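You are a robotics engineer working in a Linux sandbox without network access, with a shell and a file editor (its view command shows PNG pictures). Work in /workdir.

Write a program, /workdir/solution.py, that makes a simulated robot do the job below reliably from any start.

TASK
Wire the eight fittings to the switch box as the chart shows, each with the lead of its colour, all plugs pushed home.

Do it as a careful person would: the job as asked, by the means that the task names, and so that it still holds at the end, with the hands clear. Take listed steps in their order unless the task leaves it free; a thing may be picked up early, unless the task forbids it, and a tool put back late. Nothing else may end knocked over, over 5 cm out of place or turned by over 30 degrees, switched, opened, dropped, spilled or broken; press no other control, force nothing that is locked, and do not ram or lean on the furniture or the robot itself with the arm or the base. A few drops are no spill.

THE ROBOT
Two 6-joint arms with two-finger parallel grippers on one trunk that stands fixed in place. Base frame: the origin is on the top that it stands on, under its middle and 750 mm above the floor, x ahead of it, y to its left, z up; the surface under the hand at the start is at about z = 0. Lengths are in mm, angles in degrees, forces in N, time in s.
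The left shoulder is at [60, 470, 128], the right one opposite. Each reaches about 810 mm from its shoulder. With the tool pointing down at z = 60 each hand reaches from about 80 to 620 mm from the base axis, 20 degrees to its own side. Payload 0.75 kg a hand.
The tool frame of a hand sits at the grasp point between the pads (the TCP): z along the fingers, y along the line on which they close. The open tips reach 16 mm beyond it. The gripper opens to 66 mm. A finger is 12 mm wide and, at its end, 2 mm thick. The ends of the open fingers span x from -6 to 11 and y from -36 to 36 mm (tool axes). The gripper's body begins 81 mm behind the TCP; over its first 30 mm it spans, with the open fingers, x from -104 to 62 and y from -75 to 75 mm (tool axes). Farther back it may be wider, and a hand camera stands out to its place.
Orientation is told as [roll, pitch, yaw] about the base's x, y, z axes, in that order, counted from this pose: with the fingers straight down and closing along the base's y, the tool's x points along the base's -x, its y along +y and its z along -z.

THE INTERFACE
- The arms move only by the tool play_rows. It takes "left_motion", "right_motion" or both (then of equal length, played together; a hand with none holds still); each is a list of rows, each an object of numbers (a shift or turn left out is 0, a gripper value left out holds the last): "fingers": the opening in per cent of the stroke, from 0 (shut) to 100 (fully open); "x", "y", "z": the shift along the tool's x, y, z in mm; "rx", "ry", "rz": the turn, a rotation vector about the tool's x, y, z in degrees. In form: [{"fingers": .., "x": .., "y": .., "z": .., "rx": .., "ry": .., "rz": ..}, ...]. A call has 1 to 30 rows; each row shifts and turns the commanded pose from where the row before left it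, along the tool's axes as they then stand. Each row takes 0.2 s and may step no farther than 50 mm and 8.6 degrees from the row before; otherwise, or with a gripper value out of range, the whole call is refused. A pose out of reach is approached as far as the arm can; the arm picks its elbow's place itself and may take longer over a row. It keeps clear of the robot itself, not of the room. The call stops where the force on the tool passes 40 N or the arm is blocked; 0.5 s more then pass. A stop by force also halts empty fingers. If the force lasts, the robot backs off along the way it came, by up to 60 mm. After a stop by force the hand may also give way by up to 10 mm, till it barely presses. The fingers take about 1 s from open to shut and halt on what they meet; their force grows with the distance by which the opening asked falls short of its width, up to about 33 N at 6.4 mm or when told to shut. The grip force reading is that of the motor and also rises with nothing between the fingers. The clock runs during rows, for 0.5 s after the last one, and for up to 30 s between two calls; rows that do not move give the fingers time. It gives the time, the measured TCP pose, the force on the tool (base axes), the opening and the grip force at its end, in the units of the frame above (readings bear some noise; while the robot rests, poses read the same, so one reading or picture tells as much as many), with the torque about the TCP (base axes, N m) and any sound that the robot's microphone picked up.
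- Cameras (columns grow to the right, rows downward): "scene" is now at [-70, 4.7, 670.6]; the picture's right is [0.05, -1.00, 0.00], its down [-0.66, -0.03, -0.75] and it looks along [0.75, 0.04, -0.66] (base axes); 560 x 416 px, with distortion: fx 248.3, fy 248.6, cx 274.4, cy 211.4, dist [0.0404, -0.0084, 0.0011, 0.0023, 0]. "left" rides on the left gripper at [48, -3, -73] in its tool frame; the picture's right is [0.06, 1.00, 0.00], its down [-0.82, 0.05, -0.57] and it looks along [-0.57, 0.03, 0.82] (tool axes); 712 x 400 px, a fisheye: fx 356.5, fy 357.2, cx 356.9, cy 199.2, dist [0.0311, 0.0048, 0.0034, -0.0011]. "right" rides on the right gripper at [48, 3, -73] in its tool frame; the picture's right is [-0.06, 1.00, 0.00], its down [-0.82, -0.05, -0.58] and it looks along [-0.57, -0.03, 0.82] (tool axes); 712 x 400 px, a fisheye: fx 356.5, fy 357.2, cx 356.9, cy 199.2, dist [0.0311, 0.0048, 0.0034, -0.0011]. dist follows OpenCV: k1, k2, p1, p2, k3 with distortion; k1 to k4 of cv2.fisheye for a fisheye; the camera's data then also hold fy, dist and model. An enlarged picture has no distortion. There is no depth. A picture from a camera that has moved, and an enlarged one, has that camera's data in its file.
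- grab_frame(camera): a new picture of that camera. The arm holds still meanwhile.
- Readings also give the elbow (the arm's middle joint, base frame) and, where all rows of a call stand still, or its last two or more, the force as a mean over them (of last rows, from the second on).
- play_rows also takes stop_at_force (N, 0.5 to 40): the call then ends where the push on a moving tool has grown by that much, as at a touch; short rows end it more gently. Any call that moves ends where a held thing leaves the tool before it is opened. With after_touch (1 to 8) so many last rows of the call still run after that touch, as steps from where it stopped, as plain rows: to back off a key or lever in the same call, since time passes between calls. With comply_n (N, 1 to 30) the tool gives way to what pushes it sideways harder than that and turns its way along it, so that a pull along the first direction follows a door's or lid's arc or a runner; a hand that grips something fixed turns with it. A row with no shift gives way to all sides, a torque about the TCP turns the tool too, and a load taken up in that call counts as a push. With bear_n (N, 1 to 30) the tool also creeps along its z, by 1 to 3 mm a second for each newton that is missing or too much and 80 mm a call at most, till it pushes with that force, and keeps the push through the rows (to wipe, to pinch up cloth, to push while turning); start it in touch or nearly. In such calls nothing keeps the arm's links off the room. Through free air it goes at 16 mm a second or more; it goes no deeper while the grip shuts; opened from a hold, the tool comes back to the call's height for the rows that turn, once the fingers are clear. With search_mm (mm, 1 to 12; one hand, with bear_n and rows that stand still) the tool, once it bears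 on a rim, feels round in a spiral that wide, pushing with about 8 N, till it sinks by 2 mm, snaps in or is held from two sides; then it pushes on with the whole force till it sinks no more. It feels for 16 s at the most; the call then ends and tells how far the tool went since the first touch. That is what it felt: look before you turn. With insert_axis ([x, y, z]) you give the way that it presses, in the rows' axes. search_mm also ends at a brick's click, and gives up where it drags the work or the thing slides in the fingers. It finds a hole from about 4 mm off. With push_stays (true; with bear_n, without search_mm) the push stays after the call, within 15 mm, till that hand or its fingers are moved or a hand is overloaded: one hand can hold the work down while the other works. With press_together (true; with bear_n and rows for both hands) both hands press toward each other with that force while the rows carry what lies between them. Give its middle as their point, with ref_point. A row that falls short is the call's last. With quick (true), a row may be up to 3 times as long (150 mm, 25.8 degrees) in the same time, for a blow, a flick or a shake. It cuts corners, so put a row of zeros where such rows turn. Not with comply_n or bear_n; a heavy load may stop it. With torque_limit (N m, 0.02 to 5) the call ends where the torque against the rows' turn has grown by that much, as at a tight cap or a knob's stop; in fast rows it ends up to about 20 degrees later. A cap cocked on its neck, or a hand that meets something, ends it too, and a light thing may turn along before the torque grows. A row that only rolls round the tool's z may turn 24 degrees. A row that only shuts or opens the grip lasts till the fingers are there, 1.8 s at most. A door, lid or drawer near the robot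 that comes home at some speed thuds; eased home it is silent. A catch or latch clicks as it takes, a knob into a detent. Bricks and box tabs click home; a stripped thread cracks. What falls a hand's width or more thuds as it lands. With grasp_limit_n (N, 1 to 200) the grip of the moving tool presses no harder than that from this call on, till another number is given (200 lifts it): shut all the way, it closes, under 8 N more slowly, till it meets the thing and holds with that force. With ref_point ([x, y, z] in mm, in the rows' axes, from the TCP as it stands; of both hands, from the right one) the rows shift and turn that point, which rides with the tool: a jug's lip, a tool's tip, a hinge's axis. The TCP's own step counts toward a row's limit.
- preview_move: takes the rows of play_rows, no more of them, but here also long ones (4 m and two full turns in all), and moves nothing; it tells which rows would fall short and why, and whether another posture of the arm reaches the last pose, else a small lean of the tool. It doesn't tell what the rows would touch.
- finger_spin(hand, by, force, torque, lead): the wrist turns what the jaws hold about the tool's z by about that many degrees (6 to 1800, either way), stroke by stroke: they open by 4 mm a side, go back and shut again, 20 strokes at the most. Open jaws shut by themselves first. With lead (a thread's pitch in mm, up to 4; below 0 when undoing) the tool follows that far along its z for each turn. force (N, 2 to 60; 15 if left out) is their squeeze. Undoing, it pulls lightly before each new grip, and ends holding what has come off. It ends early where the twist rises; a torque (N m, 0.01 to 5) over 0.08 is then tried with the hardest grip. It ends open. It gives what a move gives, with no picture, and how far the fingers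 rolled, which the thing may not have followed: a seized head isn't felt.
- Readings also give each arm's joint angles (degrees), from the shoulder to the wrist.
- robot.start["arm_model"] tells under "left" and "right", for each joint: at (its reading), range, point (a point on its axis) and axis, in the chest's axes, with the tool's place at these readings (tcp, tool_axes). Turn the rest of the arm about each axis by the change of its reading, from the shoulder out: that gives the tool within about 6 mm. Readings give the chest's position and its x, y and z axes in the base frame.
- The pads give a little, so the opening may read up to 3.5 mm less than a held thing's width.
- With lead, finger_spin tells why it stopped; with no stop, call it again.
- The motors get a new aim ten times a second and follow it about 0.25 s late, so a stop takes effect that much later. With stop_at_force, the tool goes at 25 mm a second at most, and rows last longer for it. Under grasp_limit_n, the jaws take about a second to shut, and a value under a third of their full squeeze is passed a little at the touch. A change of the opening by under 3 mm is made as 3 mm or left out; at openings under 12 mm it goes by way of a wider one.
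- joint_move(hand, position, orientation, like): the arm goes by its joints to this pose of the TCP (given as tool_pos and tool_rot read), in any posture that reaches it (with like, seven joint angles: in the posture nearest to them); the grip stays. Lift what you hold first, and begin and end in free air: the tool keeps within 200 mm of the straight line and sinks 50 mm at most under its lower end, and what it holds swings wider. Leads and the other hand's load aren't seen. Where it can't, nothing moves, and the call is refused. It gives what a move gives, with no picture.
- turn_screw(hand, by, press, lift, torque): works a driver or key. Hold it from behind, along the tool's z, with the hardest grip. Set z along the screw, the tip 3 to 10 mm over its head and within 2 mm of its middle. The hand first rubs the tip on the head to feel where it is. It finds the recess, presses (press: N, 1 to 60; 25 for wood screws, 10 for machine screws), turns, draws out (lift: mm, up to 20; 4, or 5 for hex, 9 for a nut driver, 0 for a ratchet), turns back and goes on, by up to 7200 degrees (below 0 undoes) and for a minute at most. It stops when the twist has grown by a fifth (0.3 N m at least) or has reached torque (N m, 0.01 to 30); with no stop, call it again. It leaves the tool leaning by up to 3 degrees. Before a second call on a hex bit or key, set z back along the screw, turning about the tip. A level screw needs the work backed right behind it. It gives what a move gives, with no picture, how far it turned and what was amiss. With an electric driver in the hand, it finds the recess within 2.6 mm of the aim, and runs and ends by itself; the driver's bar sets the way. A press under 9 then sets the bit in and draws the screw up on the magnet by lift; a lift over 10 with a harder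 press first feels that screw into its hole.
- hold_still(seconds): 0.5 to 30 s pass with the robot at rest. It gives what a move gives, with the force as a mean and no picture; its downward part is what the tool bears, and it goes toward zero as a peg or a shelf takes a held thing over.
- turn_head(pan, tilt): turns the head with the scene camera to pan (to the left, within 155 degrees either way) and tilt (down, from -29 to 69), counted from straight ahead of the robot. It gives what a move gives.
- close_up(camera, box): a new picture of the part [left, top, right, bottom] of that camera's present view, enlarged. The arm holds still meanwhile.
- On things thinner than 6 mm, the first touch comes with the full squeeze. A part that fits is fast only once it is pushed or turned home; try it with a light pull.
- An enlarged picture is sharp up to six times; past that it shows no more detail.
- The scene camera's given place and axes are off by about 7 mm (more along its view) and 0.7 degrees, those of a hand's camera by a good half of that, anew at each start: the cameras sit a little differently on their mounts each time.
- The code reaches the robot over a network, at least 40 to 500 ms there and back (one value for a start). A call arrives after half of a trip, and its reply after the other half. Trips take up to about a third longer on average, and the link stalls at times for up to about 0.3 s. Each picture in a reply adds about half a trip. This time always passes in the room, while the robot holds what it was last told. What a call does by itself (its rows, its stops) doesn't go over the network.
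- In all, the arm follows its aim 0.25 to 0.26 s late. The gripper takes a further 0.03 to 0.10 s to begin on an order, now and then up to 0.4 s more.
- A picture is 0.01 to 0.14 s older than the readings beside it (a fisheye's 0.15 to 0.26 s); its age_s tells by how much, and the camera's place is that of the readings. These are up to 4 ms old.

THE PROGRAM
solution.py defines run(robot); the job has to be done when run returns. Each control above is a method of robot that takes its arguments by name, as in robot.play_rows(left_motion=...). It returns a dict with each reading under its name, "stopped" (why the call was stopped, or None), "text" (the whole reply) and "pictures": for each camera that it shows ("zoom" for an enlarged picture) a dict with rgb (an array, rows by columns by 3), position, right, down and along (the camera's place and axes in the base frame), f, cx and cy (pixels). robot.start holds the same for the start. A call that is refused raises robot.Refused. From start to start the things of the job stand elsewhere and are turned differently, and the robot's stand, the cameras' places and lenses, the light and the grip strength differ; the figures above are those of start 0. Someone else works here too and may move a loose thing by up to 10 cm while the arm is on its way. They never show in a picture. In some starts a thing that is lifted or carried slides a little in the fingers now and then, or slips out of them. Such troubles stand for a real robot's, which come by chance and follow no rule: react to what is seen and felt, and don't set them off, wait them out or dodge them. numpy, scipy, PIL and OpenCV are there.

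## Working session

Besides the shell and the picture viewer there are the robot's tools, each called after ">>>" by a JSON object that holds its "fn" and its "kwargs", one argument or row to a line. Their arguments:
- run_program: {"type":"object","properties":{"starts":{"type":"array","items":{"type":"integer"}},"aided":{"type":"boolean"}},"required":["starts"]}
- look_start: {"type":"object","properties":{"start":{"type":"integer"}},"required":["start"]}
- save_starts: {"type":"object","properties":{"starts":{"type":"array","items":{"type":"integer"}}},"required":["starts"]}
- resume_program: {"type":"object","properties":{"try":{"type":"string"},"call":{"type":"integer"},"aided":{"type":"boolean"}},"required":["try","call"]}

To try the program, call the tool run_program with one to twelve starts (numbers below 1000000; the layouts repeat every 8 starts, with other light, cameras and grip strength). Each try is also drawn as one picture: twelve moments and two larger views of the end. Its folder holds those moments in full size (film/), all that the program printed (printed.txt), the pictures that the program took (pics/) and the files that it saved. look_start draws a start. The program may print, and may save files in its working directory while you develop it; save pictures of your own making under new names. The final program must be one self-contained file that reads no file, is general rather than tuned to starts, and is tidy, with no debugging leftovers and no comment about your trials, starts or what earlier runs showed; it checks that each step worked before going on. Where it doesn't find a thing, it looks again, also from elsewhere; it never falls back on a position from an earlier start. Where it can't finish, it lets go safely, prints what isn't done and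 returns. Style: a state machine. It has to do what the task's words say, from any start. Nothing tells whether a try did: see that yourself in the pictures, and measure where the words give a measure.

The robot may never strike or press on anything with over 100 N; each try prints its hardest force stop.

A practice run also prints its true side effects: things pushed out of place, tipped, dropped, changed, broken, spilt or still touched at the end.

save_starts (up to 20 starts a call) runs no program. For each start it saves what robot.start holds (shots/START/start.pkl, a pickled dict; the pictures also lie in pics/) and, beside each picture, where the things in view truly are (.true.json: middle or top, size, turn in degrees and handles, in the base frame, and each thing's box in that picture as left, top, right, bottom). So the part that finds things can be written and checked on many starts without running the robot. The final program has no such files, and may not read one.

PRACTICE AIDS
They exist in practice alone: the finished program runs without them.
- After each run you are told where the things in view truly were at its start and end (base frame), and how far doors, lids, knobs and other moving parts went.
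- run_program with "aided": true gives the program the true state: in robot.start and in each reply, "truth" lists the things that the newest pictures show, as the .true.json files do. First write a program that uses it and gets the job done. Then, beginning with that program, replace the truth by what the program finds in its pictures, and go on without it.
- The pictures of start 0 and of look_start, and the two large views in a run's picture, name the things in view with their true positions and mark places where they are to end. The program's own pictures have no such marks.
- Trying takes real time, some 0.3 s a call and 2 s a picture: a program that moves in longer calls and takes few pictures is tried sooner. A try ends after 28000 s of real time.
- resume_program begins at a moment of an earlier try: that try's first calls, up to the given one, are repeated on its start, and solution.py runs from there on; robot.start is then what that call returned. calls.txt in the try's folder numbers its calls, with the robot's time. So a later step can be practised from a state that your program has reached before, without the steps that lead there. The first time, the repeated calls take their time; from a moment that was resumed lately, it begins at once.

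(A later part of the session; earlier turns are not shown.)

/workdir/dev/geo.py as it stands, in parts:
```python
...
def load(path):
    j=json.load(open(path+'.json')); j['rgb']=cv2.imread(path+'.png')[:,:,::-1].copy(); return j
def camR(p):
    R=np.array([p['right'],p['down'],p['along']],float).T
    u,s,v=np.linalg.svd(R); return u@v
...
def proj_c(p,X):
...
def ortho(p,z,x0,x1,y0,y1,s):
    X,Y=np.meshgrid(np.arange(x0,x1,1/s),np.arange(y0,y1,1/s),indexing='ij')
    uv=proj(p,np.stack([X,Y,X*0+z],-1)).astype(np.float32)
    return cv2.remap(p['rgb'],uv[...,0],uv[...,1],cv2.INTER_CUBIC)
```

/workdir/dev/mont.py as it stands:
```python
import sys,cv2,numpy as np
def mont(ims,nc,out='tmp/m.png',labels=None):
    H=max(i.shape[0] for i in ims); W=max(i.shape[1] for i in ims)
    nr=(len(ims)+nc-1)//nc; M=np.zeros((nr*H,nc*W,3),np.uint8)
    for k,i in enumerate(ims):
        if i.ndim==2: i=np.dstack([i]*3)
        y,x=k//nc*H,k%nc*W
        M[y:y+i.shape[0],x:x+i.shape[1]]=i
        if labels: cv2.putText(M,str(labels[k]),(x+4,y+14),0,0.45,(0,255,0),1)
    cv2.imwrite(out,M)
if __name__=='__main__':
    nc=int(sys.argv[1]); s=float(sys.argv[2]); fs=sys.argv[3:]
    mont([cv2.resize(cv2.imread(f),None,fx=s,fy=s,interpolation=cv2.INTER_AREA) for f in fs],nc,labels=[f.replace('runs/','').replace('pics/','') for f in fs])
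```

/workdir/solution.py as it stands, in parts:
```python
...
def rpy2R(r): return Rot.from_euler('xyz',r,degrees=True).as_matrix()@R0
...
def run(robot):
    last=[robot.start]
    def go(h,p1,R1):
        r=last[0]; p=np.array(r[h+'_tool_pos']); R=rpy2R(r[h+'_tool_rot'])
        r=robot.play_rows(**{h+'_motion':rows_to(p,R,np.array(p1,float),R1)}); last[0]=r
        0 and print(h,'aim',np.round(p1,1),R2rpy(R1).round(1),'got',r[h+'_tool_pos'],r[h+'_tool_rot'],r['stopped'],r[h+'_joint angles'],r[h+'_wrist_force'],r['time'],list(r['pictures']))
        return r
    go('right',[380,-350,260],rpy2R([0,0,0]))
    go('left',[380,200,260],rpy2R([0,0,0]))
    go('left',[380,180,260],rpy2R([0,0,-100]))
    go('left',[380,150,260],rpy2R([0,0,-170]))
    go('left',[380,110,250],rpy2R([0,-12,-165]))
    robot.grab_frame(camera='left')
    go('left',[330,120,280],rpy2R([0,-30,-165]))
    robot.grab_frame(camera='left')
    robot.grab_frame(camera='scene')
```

```bash
cd /workdir; python3 -c "
import pickle,json,numpy as np
for i in range(56):
  d=pickle.load(open('shots/%d/start.pkl'%i,'rb')); P=d['pictures']
  print(i,d['left_tool_pos'],d['left_tool_rot'],d['right_tool_pos'],d['right_tool_rot'],d['head pan, tilt'],d['left_gripper_width'],d['right_gripper_width'], '****' if max(abs(d['left_tool_pos'][1]),abs(d['right_tool_pos'][1]))>400 else '')
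"
```

```text
0 [354.9, 220.1, 216.1] [0.8, 0.9, -0.3] [337.9, -95.0, 214.5] [-0.9, 0.7, 0.6] [3.0, 41.5] 66.0 66.0 
1 [333.8, 116.3, 214.9] [1.0, 0.7, -0.3] [249.1, -656.8, 266.5] [0.1, 0.2, -0.1] [11.5, 42.0] 66.0 66.0 ****
2 [317.3, 155.2, 260.4] [0.9, 0.8, -0.3] [318.0, -151.9, 251.7] [-0.8, 0.7, 0.5] [2.2, 50.1] 66.0 66.0 
3 [325.8, 135.2, 215.0] [1.0, 0.8, -0.4] [330.8, -119.9, 215.1] [-1.0, 0.8, 0.4] [-4.0, 56.5] 66.0 66.0 
4 [334.2, 115.9, 256.5] [1.0, 0.8, -0.2] [329.8, -121.9, 215.2] [-0.9, 0.7, 0.4] [-0.1, 49.2] 66.0 66.0 
5 [335.7, 108.6, 244.0] [1.1, 0.9, -0.4] [320.6, -147.5, 261.5] [-0.8, 0.8, 0.4] [9.1, 42.6] 66.0 66.0 
6 [328.2, 129.8, 215.3] [0.9, 0.8, -0.3] [358.5, -213.0, 215.5] [-0.7, 1.0, 0.3] [-6.7, 46.5] 66.0 66.0 
7 [324.6, 138.9, 215.1] [1.0, 0.8, -0.3] [324.3, -139.2, 264.0] [-0.9, 0.7, 0.4] [-2.0, 56.8] 66.0 66.0 
8 [298.7, 743.0, 205.4] [-1.1, 1.1, 0.3] [334.6, -107.7, 215.1] [-0.9, 0.7, 0.5] [6.5, 43.3] 66.0 66.0 ****
9 [321.0, 150.3, 267.8] [0.9, 0.7, -0.2] [314.2, -160.1, 215.3] [-0.8, 0.8, 0.5] [1.6, 56.4] 66.0 66.0 
10 [274.0, 90.8, 275.2] [1.0, 0.6, -0.4] [315.0, -157.9, 215.9] [-0.8, 0.8, 0.5] [9.2, 45.9] 66.0 66.0 
11 [326.4, 134.4, 215.2] [0.9, 0.8, -0.4] [360.6, -209.7, 216.0] [-0.7, 0.9, 0.3] [2.7, 55.2] 66.0 66.0 
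12 [315.5, 160.3, 268.7] [0.9, 0.8, -0.1] [324.8, -135.4, 215.2] [-1.0, 0.8, 0.4] [6.7, 56.4] 65.9 65.9 
13 [323.4, 141.0, 214.9] [1.0, 0.8, -0.4] [303.4, -180.9, 263.9] [-0.9, 0.7, 0.2] [6.7, 40.1] 66.1 66.1 
14 [334.7, 111.4, 214.6] [1.0, 0.8, -0.3] [301.6, -183.8, 241.6] [-0.8, 0.8, 0.3] [0.8, 47.0] 66.0 66.0 
15 [315.3, 160.0, 259.0] [1.0, 0.8, -0.2] [373.4, -186.2, 215.0] [-0.9, 0.9, 0.3] [-1.8, 49.6] 65.9 65.9 
16 [323.3, 142.1, 243.1] [0.9, 0.7, -0.3] [272.3, -630.7, 259.0] [0.6, 1.1, -0.2] [6.9, 35.3] 65.9 65.9 ****
17 [327.5, 134.2, 268.5] [1.0, 0.7, -0.2] [327.7, -127.4, 214.8] [-0.9, 0.9, 0.5] [-2.9, 56.7] 65.9 65.9 
18 [332.1, 117.6, 214.5] [1.0, 0.8, -0.4] [324.1, -137.1, 215.4] [-0.9, 0.8, 0.4] [5.8, 54.2] 66.1 66.1 
19 [317.2, 156.4, 287.1] [0.9, 0.9, -0.2] [322.2, -145.1, 265.5] [-0.8, 0.7, 0.4] [10.3, 52.9] 66.0 66.0 
20 [327.3, 132.3, 214.9] [0.9, 0.8, -0.2] [306.4, -175.5, 263.7] [-0.9, 0.7, 0.2] [4.6, 48.7] 66.1 66.1 
21 [335.1, 111.1, 256.6] [1.1, 0.8, -0.4] [370.7, -190.5, 215.7] [-0.8, 0.8, 0.3] [0.9, 39.1] 65.9 65.9 
22 [339.0, 99.2, 251.0] [1.0, 0.8, -0.2] [318.1, -152.3, 251.1] [-0.8, 0.9, 0.4] [1.5, 57.1] 66.1 66.1 
23 [330.7, 122.5, 214.9] [0.9, 0.7, -0.3] [334.8, -108.4, 214.4] [-1.0, 0.7, 0.5] [2.2, 42.9] 65.9 65.9 
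24 [321.4, 147.4, 269.9] [0.9, 0.8, -0.3] [271.1, -96.8, 269.2] [-1.0, 0.6, 0.5] [13.3, 44.0] 66.0 66.0 
25 [322.1, 146.9, 240.8] [1.0, 0.8, -0.2] [328.3, -127.0, 242.9] [-0.9, 0.7, 0.5] [1.2, 41.7] 66.0 66.0 
26 [332.1, 119.4, 244.0] [1.0, 0.8, -0.3] [320.4, -147.0, 245.5] [-0.9, 0.6, 0.4] [-0.4, 53.4] 66.0 66.0 
27 [321.5, 145.7, 215.3] [0.9, 0.8, -0.4] [328.2, -128.1, 245.1] [-0.9, 0.8, 0.4] [5.3, 54.4] 66.0 66.0 
28 [332.5, 119.2, 247.3] [1.0, 0.8, -0.2] [306.1, -175.6, 263.6] [-0.9, 0.7, 0.2] [3.4, 42.5] 66.1 66.1 
29 [335.1, 110.3, 257.3] [1.1, 0.8, -0.4] [268.0, -105.6, 269.8] [-1.0, 0.7, 0.4] [7.6, 46.3] 66.0 66.0 
30 [330.3, 123.6, 215.1] [1.0, 0.8, -0.3] [326.0, -133.7, 243.7] [-0.8, 0.8, 0.4] [0.9, 42.0] 65.9 65.9 
31 [329.8, 126.2, 214.9] [1.0, 0.8, -0.3] [316.9, -155.9, 256.8] [-0.9, 0.7, 0.4] [4.7, 53.2] 66.0 66.0 
32 [363.0, 206.6, 215.4] [0.8, 0.9, -0.2] [328.9, -124.6, 215.6] [-0.9, 0.8, 0.5] [3.6, 40.2] 66.0 66.0 
33 [337.9, 102.9, 236.5] [1.1, 0.9, -0.2] [320.5, -146.6, 245.1] [-0.9, 0.7, 0.4] [3.7, 53.4] 66.0 66.0 
34 [322.3, 143.1, 215.1] [0.9, 0.8, -0.4] [334.9, -106.9, 214.8] [-0.9, 0.7, 0.5] [-2.6, 52.4] 66.1 66.1 
35 [338.2, 97.9, 214.1] [1.0, 0.8, -0.4] [332.6, -115.0, 215.1] [-0.9, 0.7, 0.4] [3.4, 59.2] 66.0 66.0 
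36 [329.5, 127.2, 237.7] [0.9, 0.8, -0.2] [316.3, -155.3, 215.5] [-0.8, 0.8, 0.4] [6.6, 55.8] 66.0 66.0 
37 [337.5, 100.3, 214.0] [1.0, 0.8, -0.4] [329.2, -125.0, 248.8] [-1.0, 0.8, 0.3] [-2.6, 45.0] 66.0 66.0 
38 [333.7, 114.0, 214.9] [0.9, 0.8, -0.3] [311.7, -165.6, 245.0] [-0.8, 0.9, 0.4] [7.7, 49.2] 65.9 65.9 
39 [366.7, 200.1, 215.3] [0.8, 0.9, -0.2] [370.8, -190.8, 215.1] [-0.9, 0.9, 0.3] [2.8, 50.9] 66.0 66.0 
40 [322.0, 144.8, 215.2] [0.9, 0.8, -0.4] [329.7, -124.8, 257.7] [-1.0, 0.8, 0.4] [9.9, 49.7] 66.0 66.0 
41 [273.3, 95.7, 275.5] [1.1, 0.6, -0.3] [312.2, -164.3, 267.7] [-0.9, 0.8, 0.3] [-0.9, 50.8] 65.9 65.9 
42 [328.9, 126.2, 214.8] [0.9, 0.8, -0.4] [334.6, -108.5, 240.5] [-0.9, 0.8, 0.5] [8.2, 52.7] 65.9 65.9 
43 [321.6, 145.6, 215.4] [0.9, 0.8, -0.4] [326.4, -133.4, 255.6] [-0.7, 0.8, 0.4] [-2.8, 44.8] 66.0 66.0 
44 [322.1, 144.5, 215.3] [0.9, 0.8, -0.2] [316.9, -154.7, 253.9] [-0.8, 0.8, 0.4] [1.9, 44.9] 66.0 66.0 
45 [338.6, 96.8, 214.0] [1.1, 0.9, -0.4] [310.6, -169.1, 282.6] [-0.8, 0.7, 0.3] [-5.7, 45.9] 65.9 65.9 
46 [330.3, 124.0, 215.1] [1.0, 0.8, -0.4] [316.7, -155.1, 242.5] [-0.7, 0.8, 0.4] [-5.3, 43.5] 65.9 65.9 
47 [368.3, 197.1, 214.9] [0.8, 0.9, -0.2] [322.5, -143.2, 243.4] [-1.0, 0.7, 0.4] [-2.5, 39.7] 66.0 66.0 
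48 [299.1, 742.9, 205.5] [-1.1, 1.1, 0.3] [270.1, -631.2, 214.4] [0.1, 0.4, -0.5] [13.0, 39.0] 66.0 66.0 ****
49 [373.7, 186.4, 215.1] [0.9, 0.9, -0.2] [369.3, -192.6, 215.0] [-0.8, 1.0, 0.3] [6.7, 46.3] 66.0 66.0 
50 [311.8, 166.3, 249.7] [0.9, 0.8, -0.3] [328.5, -124.9, 215.4] [-0.9, 0.8, 0.5] [6.1, 57.5] 65.9 65.9 
51 [331.6, 120.0, 214.8] [1.0, 0.8, -0.4] [325.9, -132.7, 215.3] [-0.9, 0.7, 0.4] [-1.1, 57.7] 65.9 65.9 
52 [373.6, 187.1, 215.1] [0.7, 0.9, -0.1] [322.0, -141.7, 215.1] [-1.0, 0.8, 0.4] [-4.7, 46.7] 66.0 66.0 
53 [325.5, 136.2, 214.5] [1.0, 0.8, -0.4] [358.9, -212.6, 215.8] [-0.8, 0.9, 0.3] [-4.6, 49.1] 65.9 65.9 
54 [332.8, 118.6, 256.4] [0.9, 0.8, -0.2] [366.4, -198.9, 215.6] [-0.6, 0.9, 0.4] [4.1, 38.7] 66.0 66.0 
55 [334.7, 111.4, 214.2] [1.0, 0.9, -0.3] [319.5, -150.6, 248.6] [-0.9, 0.8, 0.4] [9.2, 44.3] 66.0 66.0 
```

```bash
cd /workdir; python3 - <<'EOF'
s=open('solution.py').read()
i=s.index("    go('right',[380")
s=s[:i]+'''    go('right',[380,-350,260],rpy2R([0,0,0]))
    for p,o in [([360,60,130],[0,0,0]),([430,50,130],[0,0,0]),([500,60,130],[0,-15,0]),([500,130,130],[0,0,0]),([430,130,130],[0,0,0]),([360,130,130],[0,0,0]),([360,260,110],[0,0,0]),([500,260,110],[0,0,0]),([440,200,90],[0,-40,-90]),([440,200,150],[0,0,-90])]:
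        go('left',p,rpy2R(o))
        robot.grab_frame(camera='left')
        robot.close_up(camera='left',box=[256,0,456,200])
    go('left',[380,350,260],rpy2R([0,0,0]))
    for p,o in [([360,-10,130],[0,0,0]),([420,-10,130],[0,-10,0]),([500,-10,130],[0,-25,10]),([500,-80,130],[0,-15,0]),([430,-80,130],[0,0,0]),([360,-80,130],[0,0,0]),([360,-210,110],[0,0,0]),([500,-210,110],[0,0,0]),([440,-150,90],[0,-40,90]),([440,-150,150],[0,0,90])]:
        go('right',p,rpy2R(o))
        robot.grab_frame(camera='right')
        robot.close_up(camera='right',box=[256,0,456,200])
'''
s=s.replace("0 and print","print")
open('solution.py','w').write(s)
EOF
```

```text
(no output)
```

>>> {"fn": "run_program", "kwargs": {
  "starts": [4]
}}

```text
start 4: the program ran to its end; ended at 52 s after 62 calls; force stops 0; side effects: none; picture: runs/009_start4/film.png
truly, at the start (base frame, mm): grey lead middle [495.0, -306.0, 21.0]; grey plug middle [512.0, -217.0, 31.0], turned -90.0 degrees; grey plug middle [478.0, -217.0, 31.0], turned -90.0 degrees; orange lead middle [355.0, -306.0, 21.0]; orange plug middle [372.0, -217.0, 31.0], turned -90.0 degrees; orange plug middle [338.0, -217.0, 31.0], turned -90.0 degrees; purple lead middle [565.0, -306.0, 21.0]; purple plug middle [582.0, -217.0, 31.0], turned -90.0 degrees; purple plug middle [548.0, -217.0, 31.0], turned -90.0 degrees; brown lead middle [425.0, -306.0, 21.0]; brown plug middle [442.0, -217.0, 31.0], turned -90.0 degrees; brown plug middle [408.0, -217.0, 31.0], turned -90.0 degrees; white lead middle [425.0, 356.0, 21.0]; white plug middle [443.0, 267.0, 31.0], turned 90.0 degrees; white plug middle [407.0, 267.0, 31.0], turned 90.0 degrees; red lead middle [565.0, 356.0, 21.0]
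truly, at the end (base frame, mm): grey lead middle [495.0, -306.0, 21.0]; grey plug middle [512.0, -217.0, 31.0], turned -90.0 degrees; grey plug middle [478.0, -217.0, 31.0], turned -90.0 degrees; orange lead middle [355.0, -306.0, 21.0]; orange plug middle [372.0, -217.0, 31.0], turned -90.0 degrees; orange plug middle [338.0, -217.0, 31.0], turned -90.0 degrees; purple lead middle [565.0, -306.0, 21.0]; purple plug middle [582.0, -217.0, 31.0], turned -90.0 degrees; purple plug middle [548.0, -217.0, 31.0], turned -90.0 degrees; brown lead middle [425.0, -306.0, 21.0]; brown plug middle [442.0, -217.0, 31.0], turned -90.0 degrees; brown plug middle [408.0, -217.0, 31.0], turned -90.0 degrees; white lead middle [425.0, 356.0, 21.0]; white plug middle [443.0, 267.0, 31.0], turned 90.0 degrees; white plug middle [407.0, 267.0, 31.0], turned 90.0 degrees; red lead middle [565.0, 356.0, 21.0]
2, 41.7] [2.0, -1.5, 0.2] 10.9 []
left aim [360 130 130] [0. 0. 0.] got [358.6, 131.8, 131.8] [-0.2, 0.0, -0.1] None [48.5, 19.6, 0.0, 81.8, 0.1, 78.5, 48.4] [2.0, -2.5, 0.7] 12.8 []
left aim [360 260 110] [0. 0. 0.] got [359.9, 255.9, 111.7] [-0.5, -0.2, 0.1] None [35.4, 5.5, 0.0, 106.0, 0.3, 68.2, 35.3] [1.2, -1.5, 0.4] 15.0 []
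left aim [500 260 110] [0. 0. 0.] got [493.0, 262.2, 113.2] [-0.4, 0.1, 0.3] None [25.5, 26.2, 0.0, 74.9, 0.5, 78.8, 25.6] [-3.2, 1.1, -0.5] 17.2 []
left aim [440 200  90] [  0. -40. -90.] got [443.4, 198.7, 92.8] [0.5, -39.8, -90.6] None [20.5, 17.8, 0.0, 102.0, 47.2, 54.7, -96.4] [-1.2, 0.9, -0.1] 21.3 []
left aim [440 200 150] [  0.   0. -90.] got [440.1, 203.7, 146.7] [-0.4, -0.3, -90.0] None [34.8, 21.9, 0.0, 75.4, 0.4, 82.9, -55.2] [-2.0, 1.2, 0.0] 23.7 []
left aim [380 350 260] [0. 0. 0.] got [380.6, 346.0, 258.8] [0.3, -0.3, -0.5] None [21.3, -2.9, 0.0, 87.6, -0.3, 95.2, 20.8] [2.1, -0.7, 0.1] 27.6 []
right aim [360 -10 130] [0. 0. 0.] got [359.5, -12.7, 129.8] [-0.4, -0.5, 0.2] None [57.0, 42.9, 0.0, 42.8, -0.6, 94.4, 56.7] [-2.9, -2.7, -0.6] 30.3 []
right aim [420 -10 130] [  0. -10.   0.] got [418.2, -7.7, 127.9] [-0.2, -9.5, -0.4] None [54.9, 51.3, 0.0, 28.0, -8.0, 95.4, 54.2] [-2.9, -3.7, -0.4] 32.2 []
right aim [500 -10 130] [ -0. -25.  10.] got [499.5, -8.3, 132.0] [0.1, -24.8, 9.9] None [51.4, 53.9, 0.0, 25.3, -16.1, 82.0, 41.0] [-3.1, -3.2, 0.9] 34.2 []
right aim [500 -80 130] [  0. -15.   0.] got [505.2, -82.0, 117.0] [-0.7, -15.1, 0.7] None [44.7, 45.0, 0.0, 42.8, -11.0, 82.0, 44.7] [3.8, 3.3, 0.6] 36.1 []
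right aim [430 -80 130] [0. 0. 0.] got [433.8, -79.6, 133.3] [0.1, -0.2, -0.2] None [46.3, 40.6, 0.0, 46.4, 0.0, 92.9, 46.5] [3.3, 3.2, 0.5] 37.9 []
right aim [360 -80 130] [0. 0. 0.] got [356.4, -79.6, 130.2] [0.2, 0.0, 0.4] None [52.7, 27.6, 0.0, 69.3, 0.2, 83.0, 52.2] [1.5, 2.9, 0.6] 39.8 []
right aim [ 360 -210  110] [0. 0. 0.] got [357.3, -209.5, 111.6] [0.5, 0.2, -0.7] None [41.0, 10.3, 0.0, 99.4, 0.5, 70.1, 41.4] [1.2, 1.3, 0.7] 42.1 []
right aim [ 500 -210  110] [0. 0. 0.] got [496.7, -210.6, 115.1] [0.4, 0.0, 0.0] None [30.6, 32.0, 0.0, 65.0, 0.4, 82.9, 30.5] [-3.3, -1.7, -0.8] 44.5 []
right aim [ 440 -150   90] [ -0. -40.  90.] got [441.7, -147.3, 93.7] [-1.4, -39.8, 91.2] None [27.2, 20.7, 0.0, 97.2, 46.4, 51.2, -90.3] [0.3, 0.2, 0.1] 48.6 []
right aim [ 440 -150  150] [ 0.  0. 90.] got [440.2, -153.6, 146.4] [1.0, -0.3, 90.0] None [39.5, 28.9, 0.0, 64.2, 0.8, 87.5, -50.7] [-1.7, -1.1, 0.1] 51.1 []
```

```bash
cd /workdir; D=$(ls -d runs/*_start4 | tail -1); python3 dev/mont.py 3 0.9 $(ls $D/pics/*left.png $D/pics/*right.png | grep -v /000_ | head -12)
```

```text
(no output)
```

View /workdir/tmp/m.png

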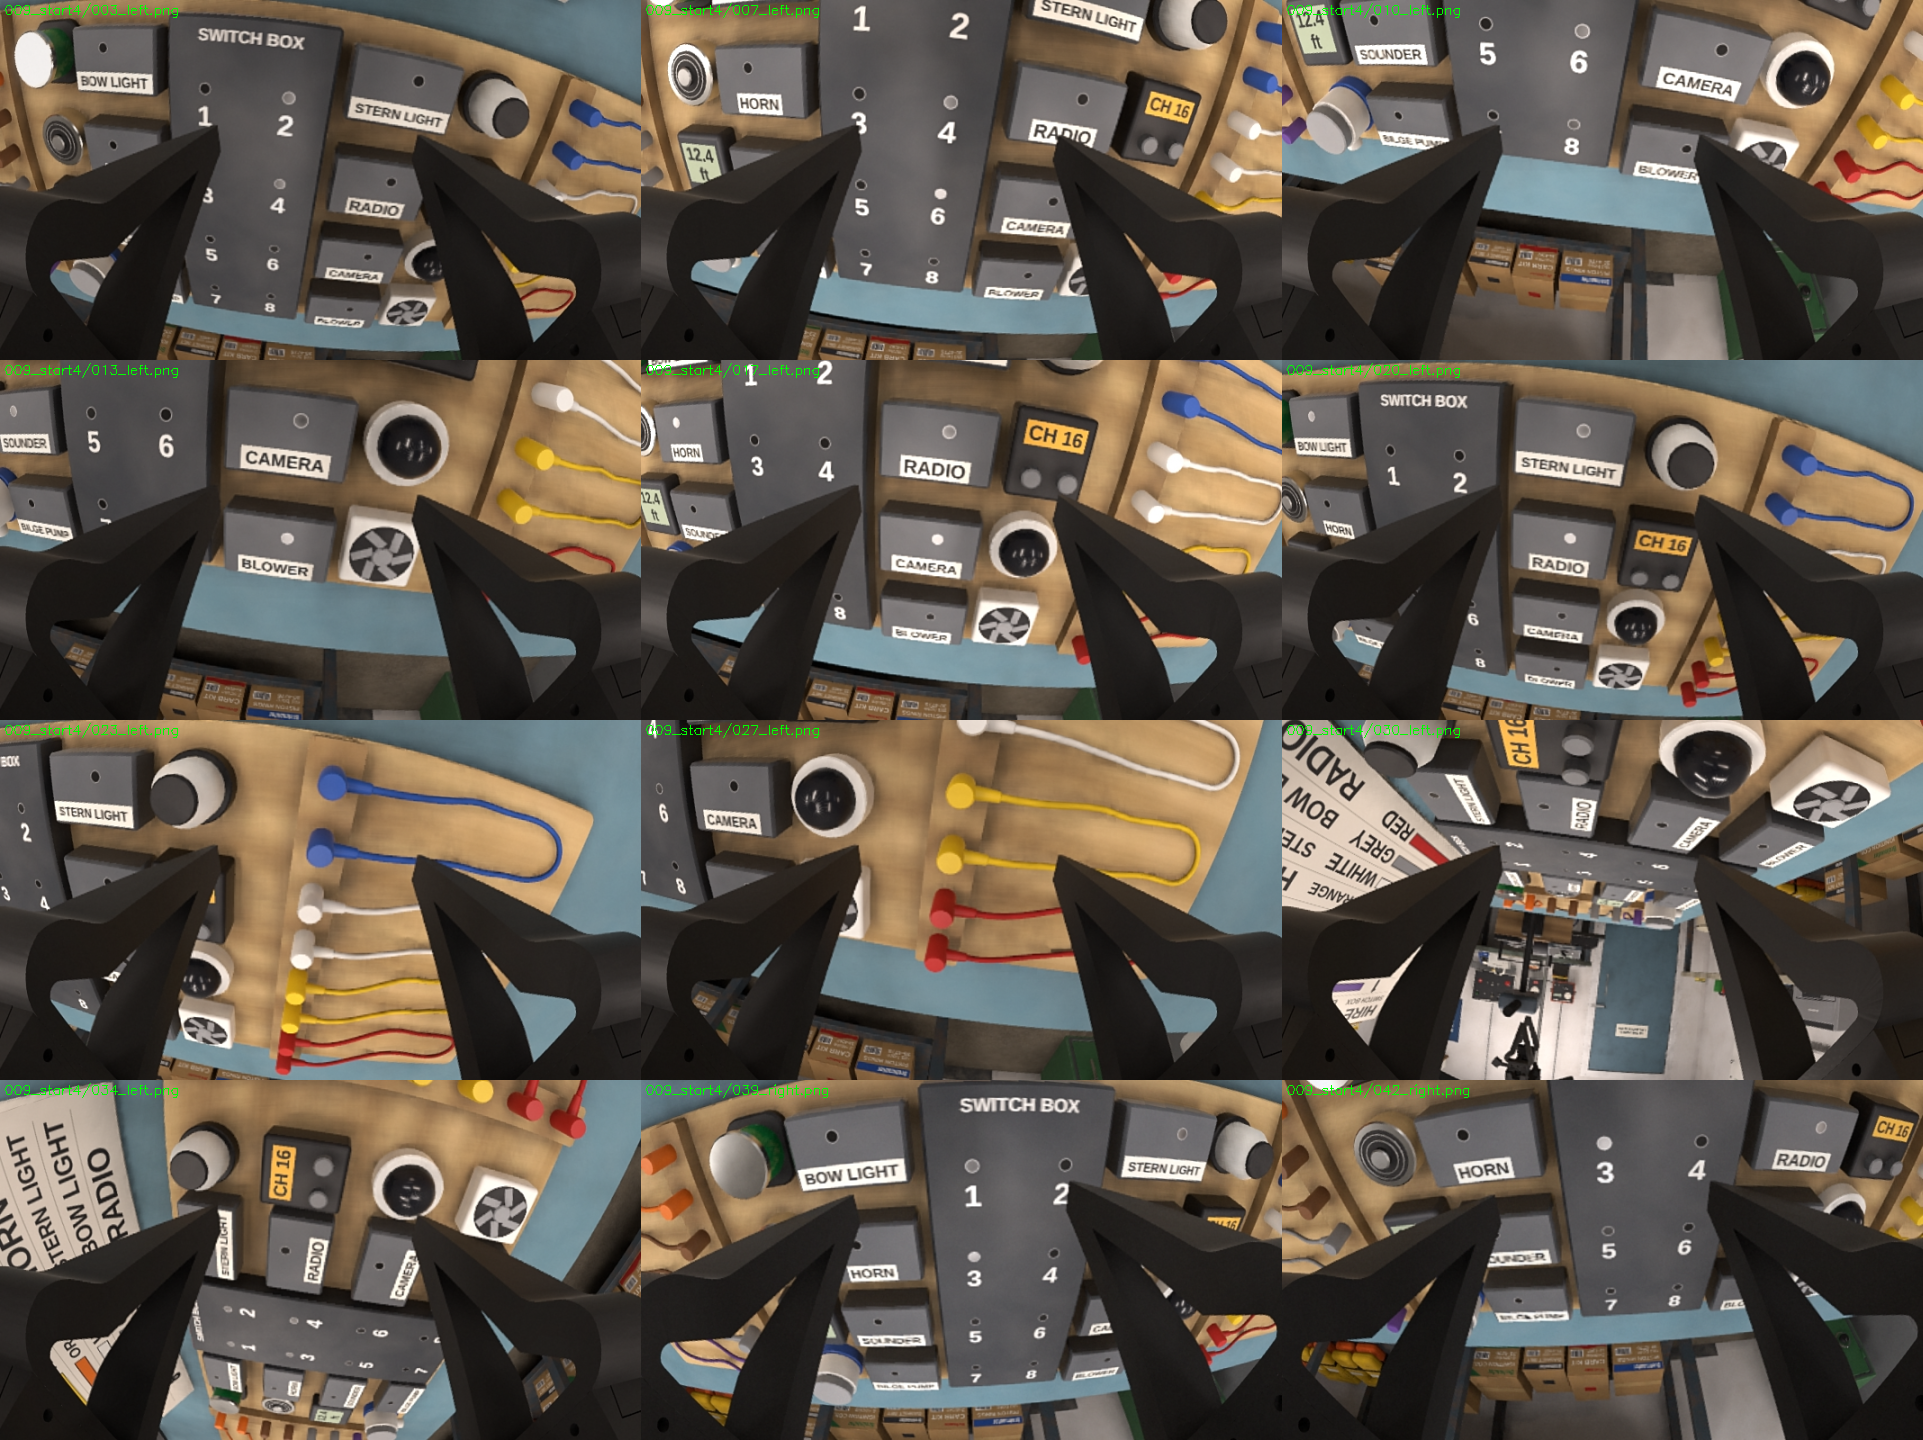

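```bash
cd /workdir; D=runs/009_start4; ls $D/pics/*zoom.png | tr '\n' ' '; python3 dev/mont.py 2 1 $(ls $D/pics/*zoom.png | sed -n '2p;5p;7p;9p')
```

```text
runs/009_start4/pics/004_zoom.png runs/009_start4/pics/008_zoom.png runs/009_start4/pics/011_zoom.png runs/009_start4/pics/014_zoom.png runs/009_start4/pics/018_zoom.png runs/009_start4/pics/021_zoom.png runs/009_start4/pics/024_zoom.png runs/009_start4/pics/028_zoom.png runs/009_start4/pics/031_zoom.png runs/009_start4/pics/035_zoom.png runs/009_start4/pics/040_zoom.png runs/009_start4/pics/043_zoom.png runs/009_start4/pics/046_zoom.png runs/009_start4/pics/050_zoom.png runs/009_start4/pics/053_zoom.png runs/009_start4/pics/056_zoom.png runs/009_start4/pics/060_zoom.png runs/009_start4/pics/063_zoom.png runs/009_start4/pics/067_zoom.png runs/009_start4/pics/070_zoom.png 
```

View /workdir/tmp/m.png

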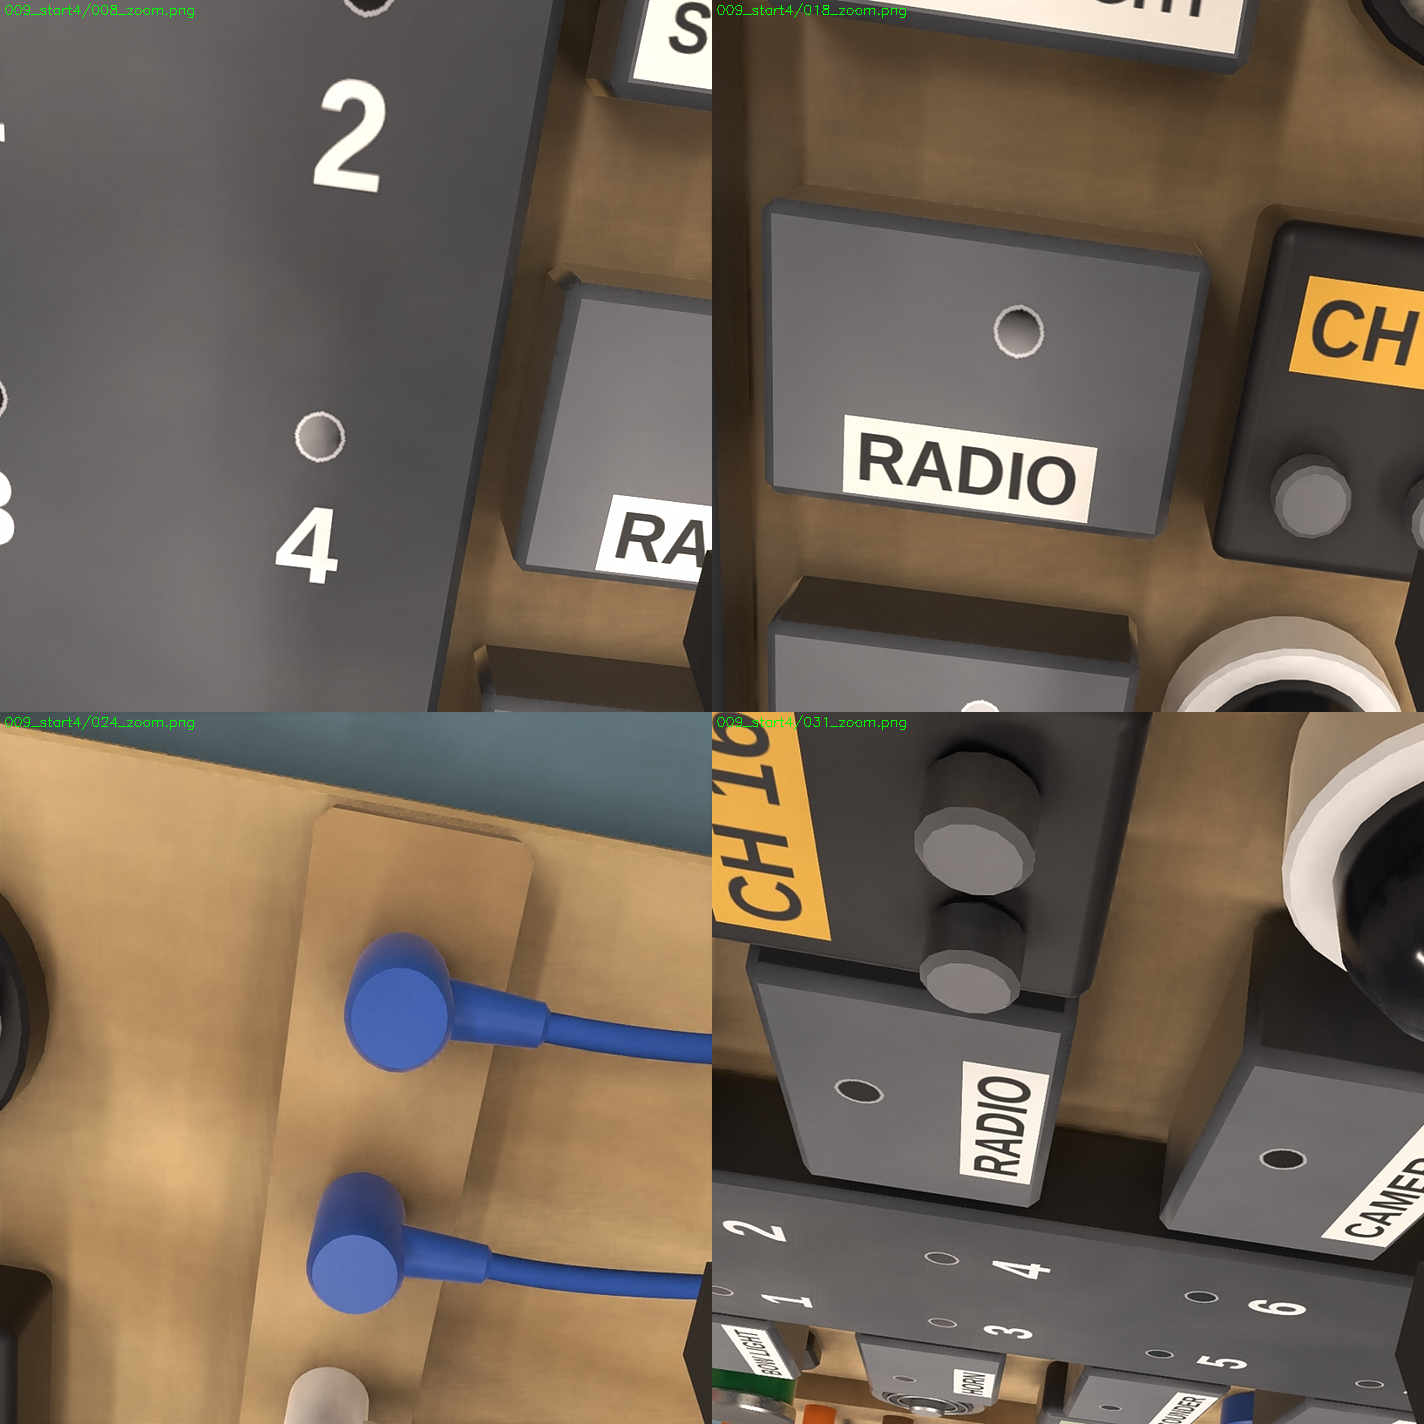

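```bash
cd /workdir; cat > dev/ba0.py <<'EOF'
import sys; sys.path.insert(0,'dev')
from geo import *
from scipy.optimize import least_squares
import pickle
obs={
'003_left':((0,0),dict(s1=(205,89),s2=(288,98),s4=(280,184),s5=(210,239),s6=(274,249),s7=(215,287),s8=(270,295),bow=(103,48),stern=(418,81),radio=(391,182),camera=(366,243),blower=(349,300),L0=(590,117),L1=(572,158))),
'007_left':((641,0),dict(s3=(859,93),s4=(950,102),s5=(861,185),s6=(940,194),s7=(865,253),s8=(933,261),horn=(747,68),radio=(1082,99),camera=(1052,196),blower=(1028,275))),
'010_left':((1282,0),dict(s5=(1486,23),s6=(1582,31),s7=(1493,115),s8=(1574,124),sounder=(1385,21),bilge=(1398,115),camera=(1721,50),blower=(1683,143))),
'013_left':((0,360),dict(s5=(91,412),s6=(166,414),sounder=(13,411),bilge=(31,504),camera=(301,420),blower=(287,538),L3=(565,401),L4=(545,459),L5=(523,514))),
'017_left':((641,360),dict(s3=(755,440),s4=(824,443),horn=(676,423),radio=(949,432),camera=(937,539),blower=(930,610),L1=(1191,407),L2=(1175,462),L3=(1156,514))),
'020_left':((1282,360),dict(s1=(1390,450),s2=(1459,455),bow=(1311,417),stern=(1583,430),radio=(1570,538),camera=(1562,612),blower=(1557,669),L0=(1809,466),L1=(1789,518))),
'023_left':((0,720),dict(stern=(95,776),s2=(23,807),L0=(331,787),L1=(319,855),L2=(310,912),L3=(301,957),L4=(295,997))),
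'027_left':((641,720),dict(camera=(734,786),s6=(659,789),L4=(960,795),L5=(949,862),L6=(941,916),L7=(935,960))),
'039_right':((641,1080),dict(s1=(972,1165),s2=(1065,1164),s3=(974,1256),s4=(1053,1253),s5=(975,1321),s6=(1043,1317),bow=(832,1136),stern=(1182,1134),horn=(863,1246),sounder=(885,1319),bilge=(898,1371))),
'042_right':((1282,1080),dict(s3=(1604,1143),s4=(1701,1141),s5=(1608,1231),s6=(1688,1227),s7=(1610,1291),s8=(1676,1286),horn=(1463,1135),radio=(1821,1127),bilge=(1518,1300)))}
C=np.array([460,25,0.])
def model(g):
    M={}
    for k in range(8):
        M['s%d'%(k+1)]=[g[0]+g[1]*(k//2),g[2]*(1 if k%2 else -1),g[3]]
        M['L%d'%k]=[-122.5+35*k,235,48]
    for i,(a,b) in enumerate([('bow','stern'),('horn','radio'),('sounder','camera'),('bilge','blower')]):
        M[a]=[g[4]+g[5]*i,-g[6],g[7]]; M[b]=[g[4]+g[5]*i,g[6],g[7]]
    return M
P={k:load('runs/009_start4/pics/'+k) for k in obs}
def res(v):
    M=model(v[:8]); out=[]
    for i,(k,(o,d)) in enumerate(obs.items()):
        p=P[k]; w=v[8+6*i:14+6*i]
        R=Rot.from_rotvec(w[:3],degrees=True).as_matrix()@camR(p); t=p['position']+w[3:]
        X=np.array([M[n] for n in d])+C; uv=(np.array(list(d.values()))-o+.5)/.9-.5
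        out+=list((proj_c(p,(X-t)@R)-uv).ravel())+list(w[:3]/5)+list(w[3:]/10)
    return out
r=least_squares(res,np.r_[-90,60,25,40,-110,70,100,35,np.zeros(60)],loss='soft_l1')
print(r.x[:8].round(2),np.sqrt(np.mean(r.fun**2))); print(r.x[8:].reshape(-1,6).round(1))
pickle.dump({k:r.x[8+6*i:14+6*i] for i,k in enumerate(obs)},open('tmp/ba0.pkl','wb'))
EOF
python3 dev/ba0.py
```

```text
[ -90.23   60.16   25.63   36.62 -112.59   70.02   99.12   35.7 ] 1.5050068626475486
[[ 1.3  3.8  4.9 -3.1 -2.1 10.8]
 [-1.   3.9  3.8 -0.6  6.   9. ]
 [-1.2  3.3  4.3 -6.4  2.   6.1]
 [-1.3  3.9  4.1 -0.3  3.5  9.8]
 [-1.4  3.1  4.6 -3.9  3.  10.5]
 [-0.9  4.4  5.1 -1.5  1.3 10.5]
 [-2.5  2.9  5.7 -5.3  3.2  9.2]
 [-2.6  2.   4.9 -7.2  2.9  9.4]
 [ 0.7 -1.   0.6 -1.9  4.3 -2.6]
 [ 1.7 -1.3  1.4 -1.7 -0.4 -4.3]]
```

```bash
cd /workdir; cat > dev/ba1.py <<'EOF'
import sys; sys.path.insert(0,'dev')
from geo import *
from scipy.optimize import least_squares
import pickle,glob,os
C=np.array([460,25,0.])
W=pickle.load(open('tmp/ba0.pkl','rb'))
fs=sorted(os.path.basename(f)[:-4] for f in glob.glob('runs/009_start4/pics/*.png') if '000_' not in f)
pairs=[(fs[i],fs[i+1]) for i in range(0,len(fs),2)]
def setpose(p,w):
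    q=dict(p); R=Rot.from_rotvec(w[:3],degrees=True).as_matrix()@camR(p)
    q['position']=np.array(p['position'])+w[3:]-C; q['right'],q['down'],q['along']=R.T; return q
ims=[]
for a,b in pairs:
    if a not in W: continue
    p=load('runs/009_start4/pics/'+a); z=load('runs/009_start4/pics/'+b)
    print(a,p['position'],z['position'],p['along'],z['along'],z['f'],z['cx'],z['cy'])
    if a in('003_left','013_left','039_right','042_right'):
        q=setpose(p,W[a]); im=ortho(q,36,-160,160,-200,200,2.4).copy()
        for x in range(-160,160,20): cv2.line(im,(0,int((x+160)*2.4)),(960,int((x+160)*2.4)),(255,0,0) if x%100 else (0,255,0),1)
        for y in range(-200,200,20): cv2.line(im,(int((y+200)*2.4),0),(int((y+200)*2.4),768),(255,0,0) if y%100 else (0,255,0),1)
        ims.append(im[:,:,::-1])
from mont import mont
mont(ims,2)
EOF
python3 dev/ba1.py
```

```text
003_left [315.1, 59.1, 208.0] [315.0, 59.1, 207.9] [0.5787, 0.0299, -0.8151] [0.5786, 0.0299, -0.8151] 1118.4 359.1 708.6
007_left [379.2, 45.1, 197.1] [379.3, 45.1, 197.1] [0.5654, 0.0408, -0.8238] [0.5655, 0.0408, -0.8238] 1118.4 359.1 708.6
010_left [435.6, 56.8, 190.2] [435.9, 56.6, 190.2] [0.7652, 0.0288, -0.6431] [0.7671, 0.0265, -0.641] 1118.4 359.1 708.6
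013_left [457.5, 127.8, 190.6] [457.4, 127.8, 190.7] [0.5723, 0.0482, -0.8186] [0.5722, 0.048, -0.8187] 1118.4 359.1 708.6
017_left [379.9, 127.6, 203.9] [379.9, 127.7, 203.9] [0.5731, 0.0242, -0.8191] [0.5731, 0.0242, -0.8191] 1118.4 359.1 708.6
020_left [310.9, 130.1, 204.3] [310.9, 130.2, 204.3] [0.5752, 0.0326, -0.8173] [0.5753, 0.0326, -0.8173] 1118.4 359.1 708.6
023_left [311.8, 254.2, 184.3] [311.8, 254.3, 184.3] [0.5769, 0.0261, -0.8163] [0.5768, 0.026, -0.8164] 1118.4 359.1 708.6
027_left [446.4, 259.7, 186.3] [446.5, 259.7, 186.4] [0.5723, 0.0314, -0.8194] [0.5723, 0.0314, -0.8194] 1118.4 359.1 708.6
039_right [311.6, -8.4, 203.3] [311.7, -8.4, 203.3] [0.5827, -0.0385, -0.8118] [0.5828, -0.0385, -0.8117] 1118.4 359.1 708.6
042_right [359.3, -3.5, 192.9] [359.3, -3.5, 192.9] [0.7032, -0.0423, -0.7098] [0.7033, -0.0422, -0.7097] 1118.4 359.1 708.6
```

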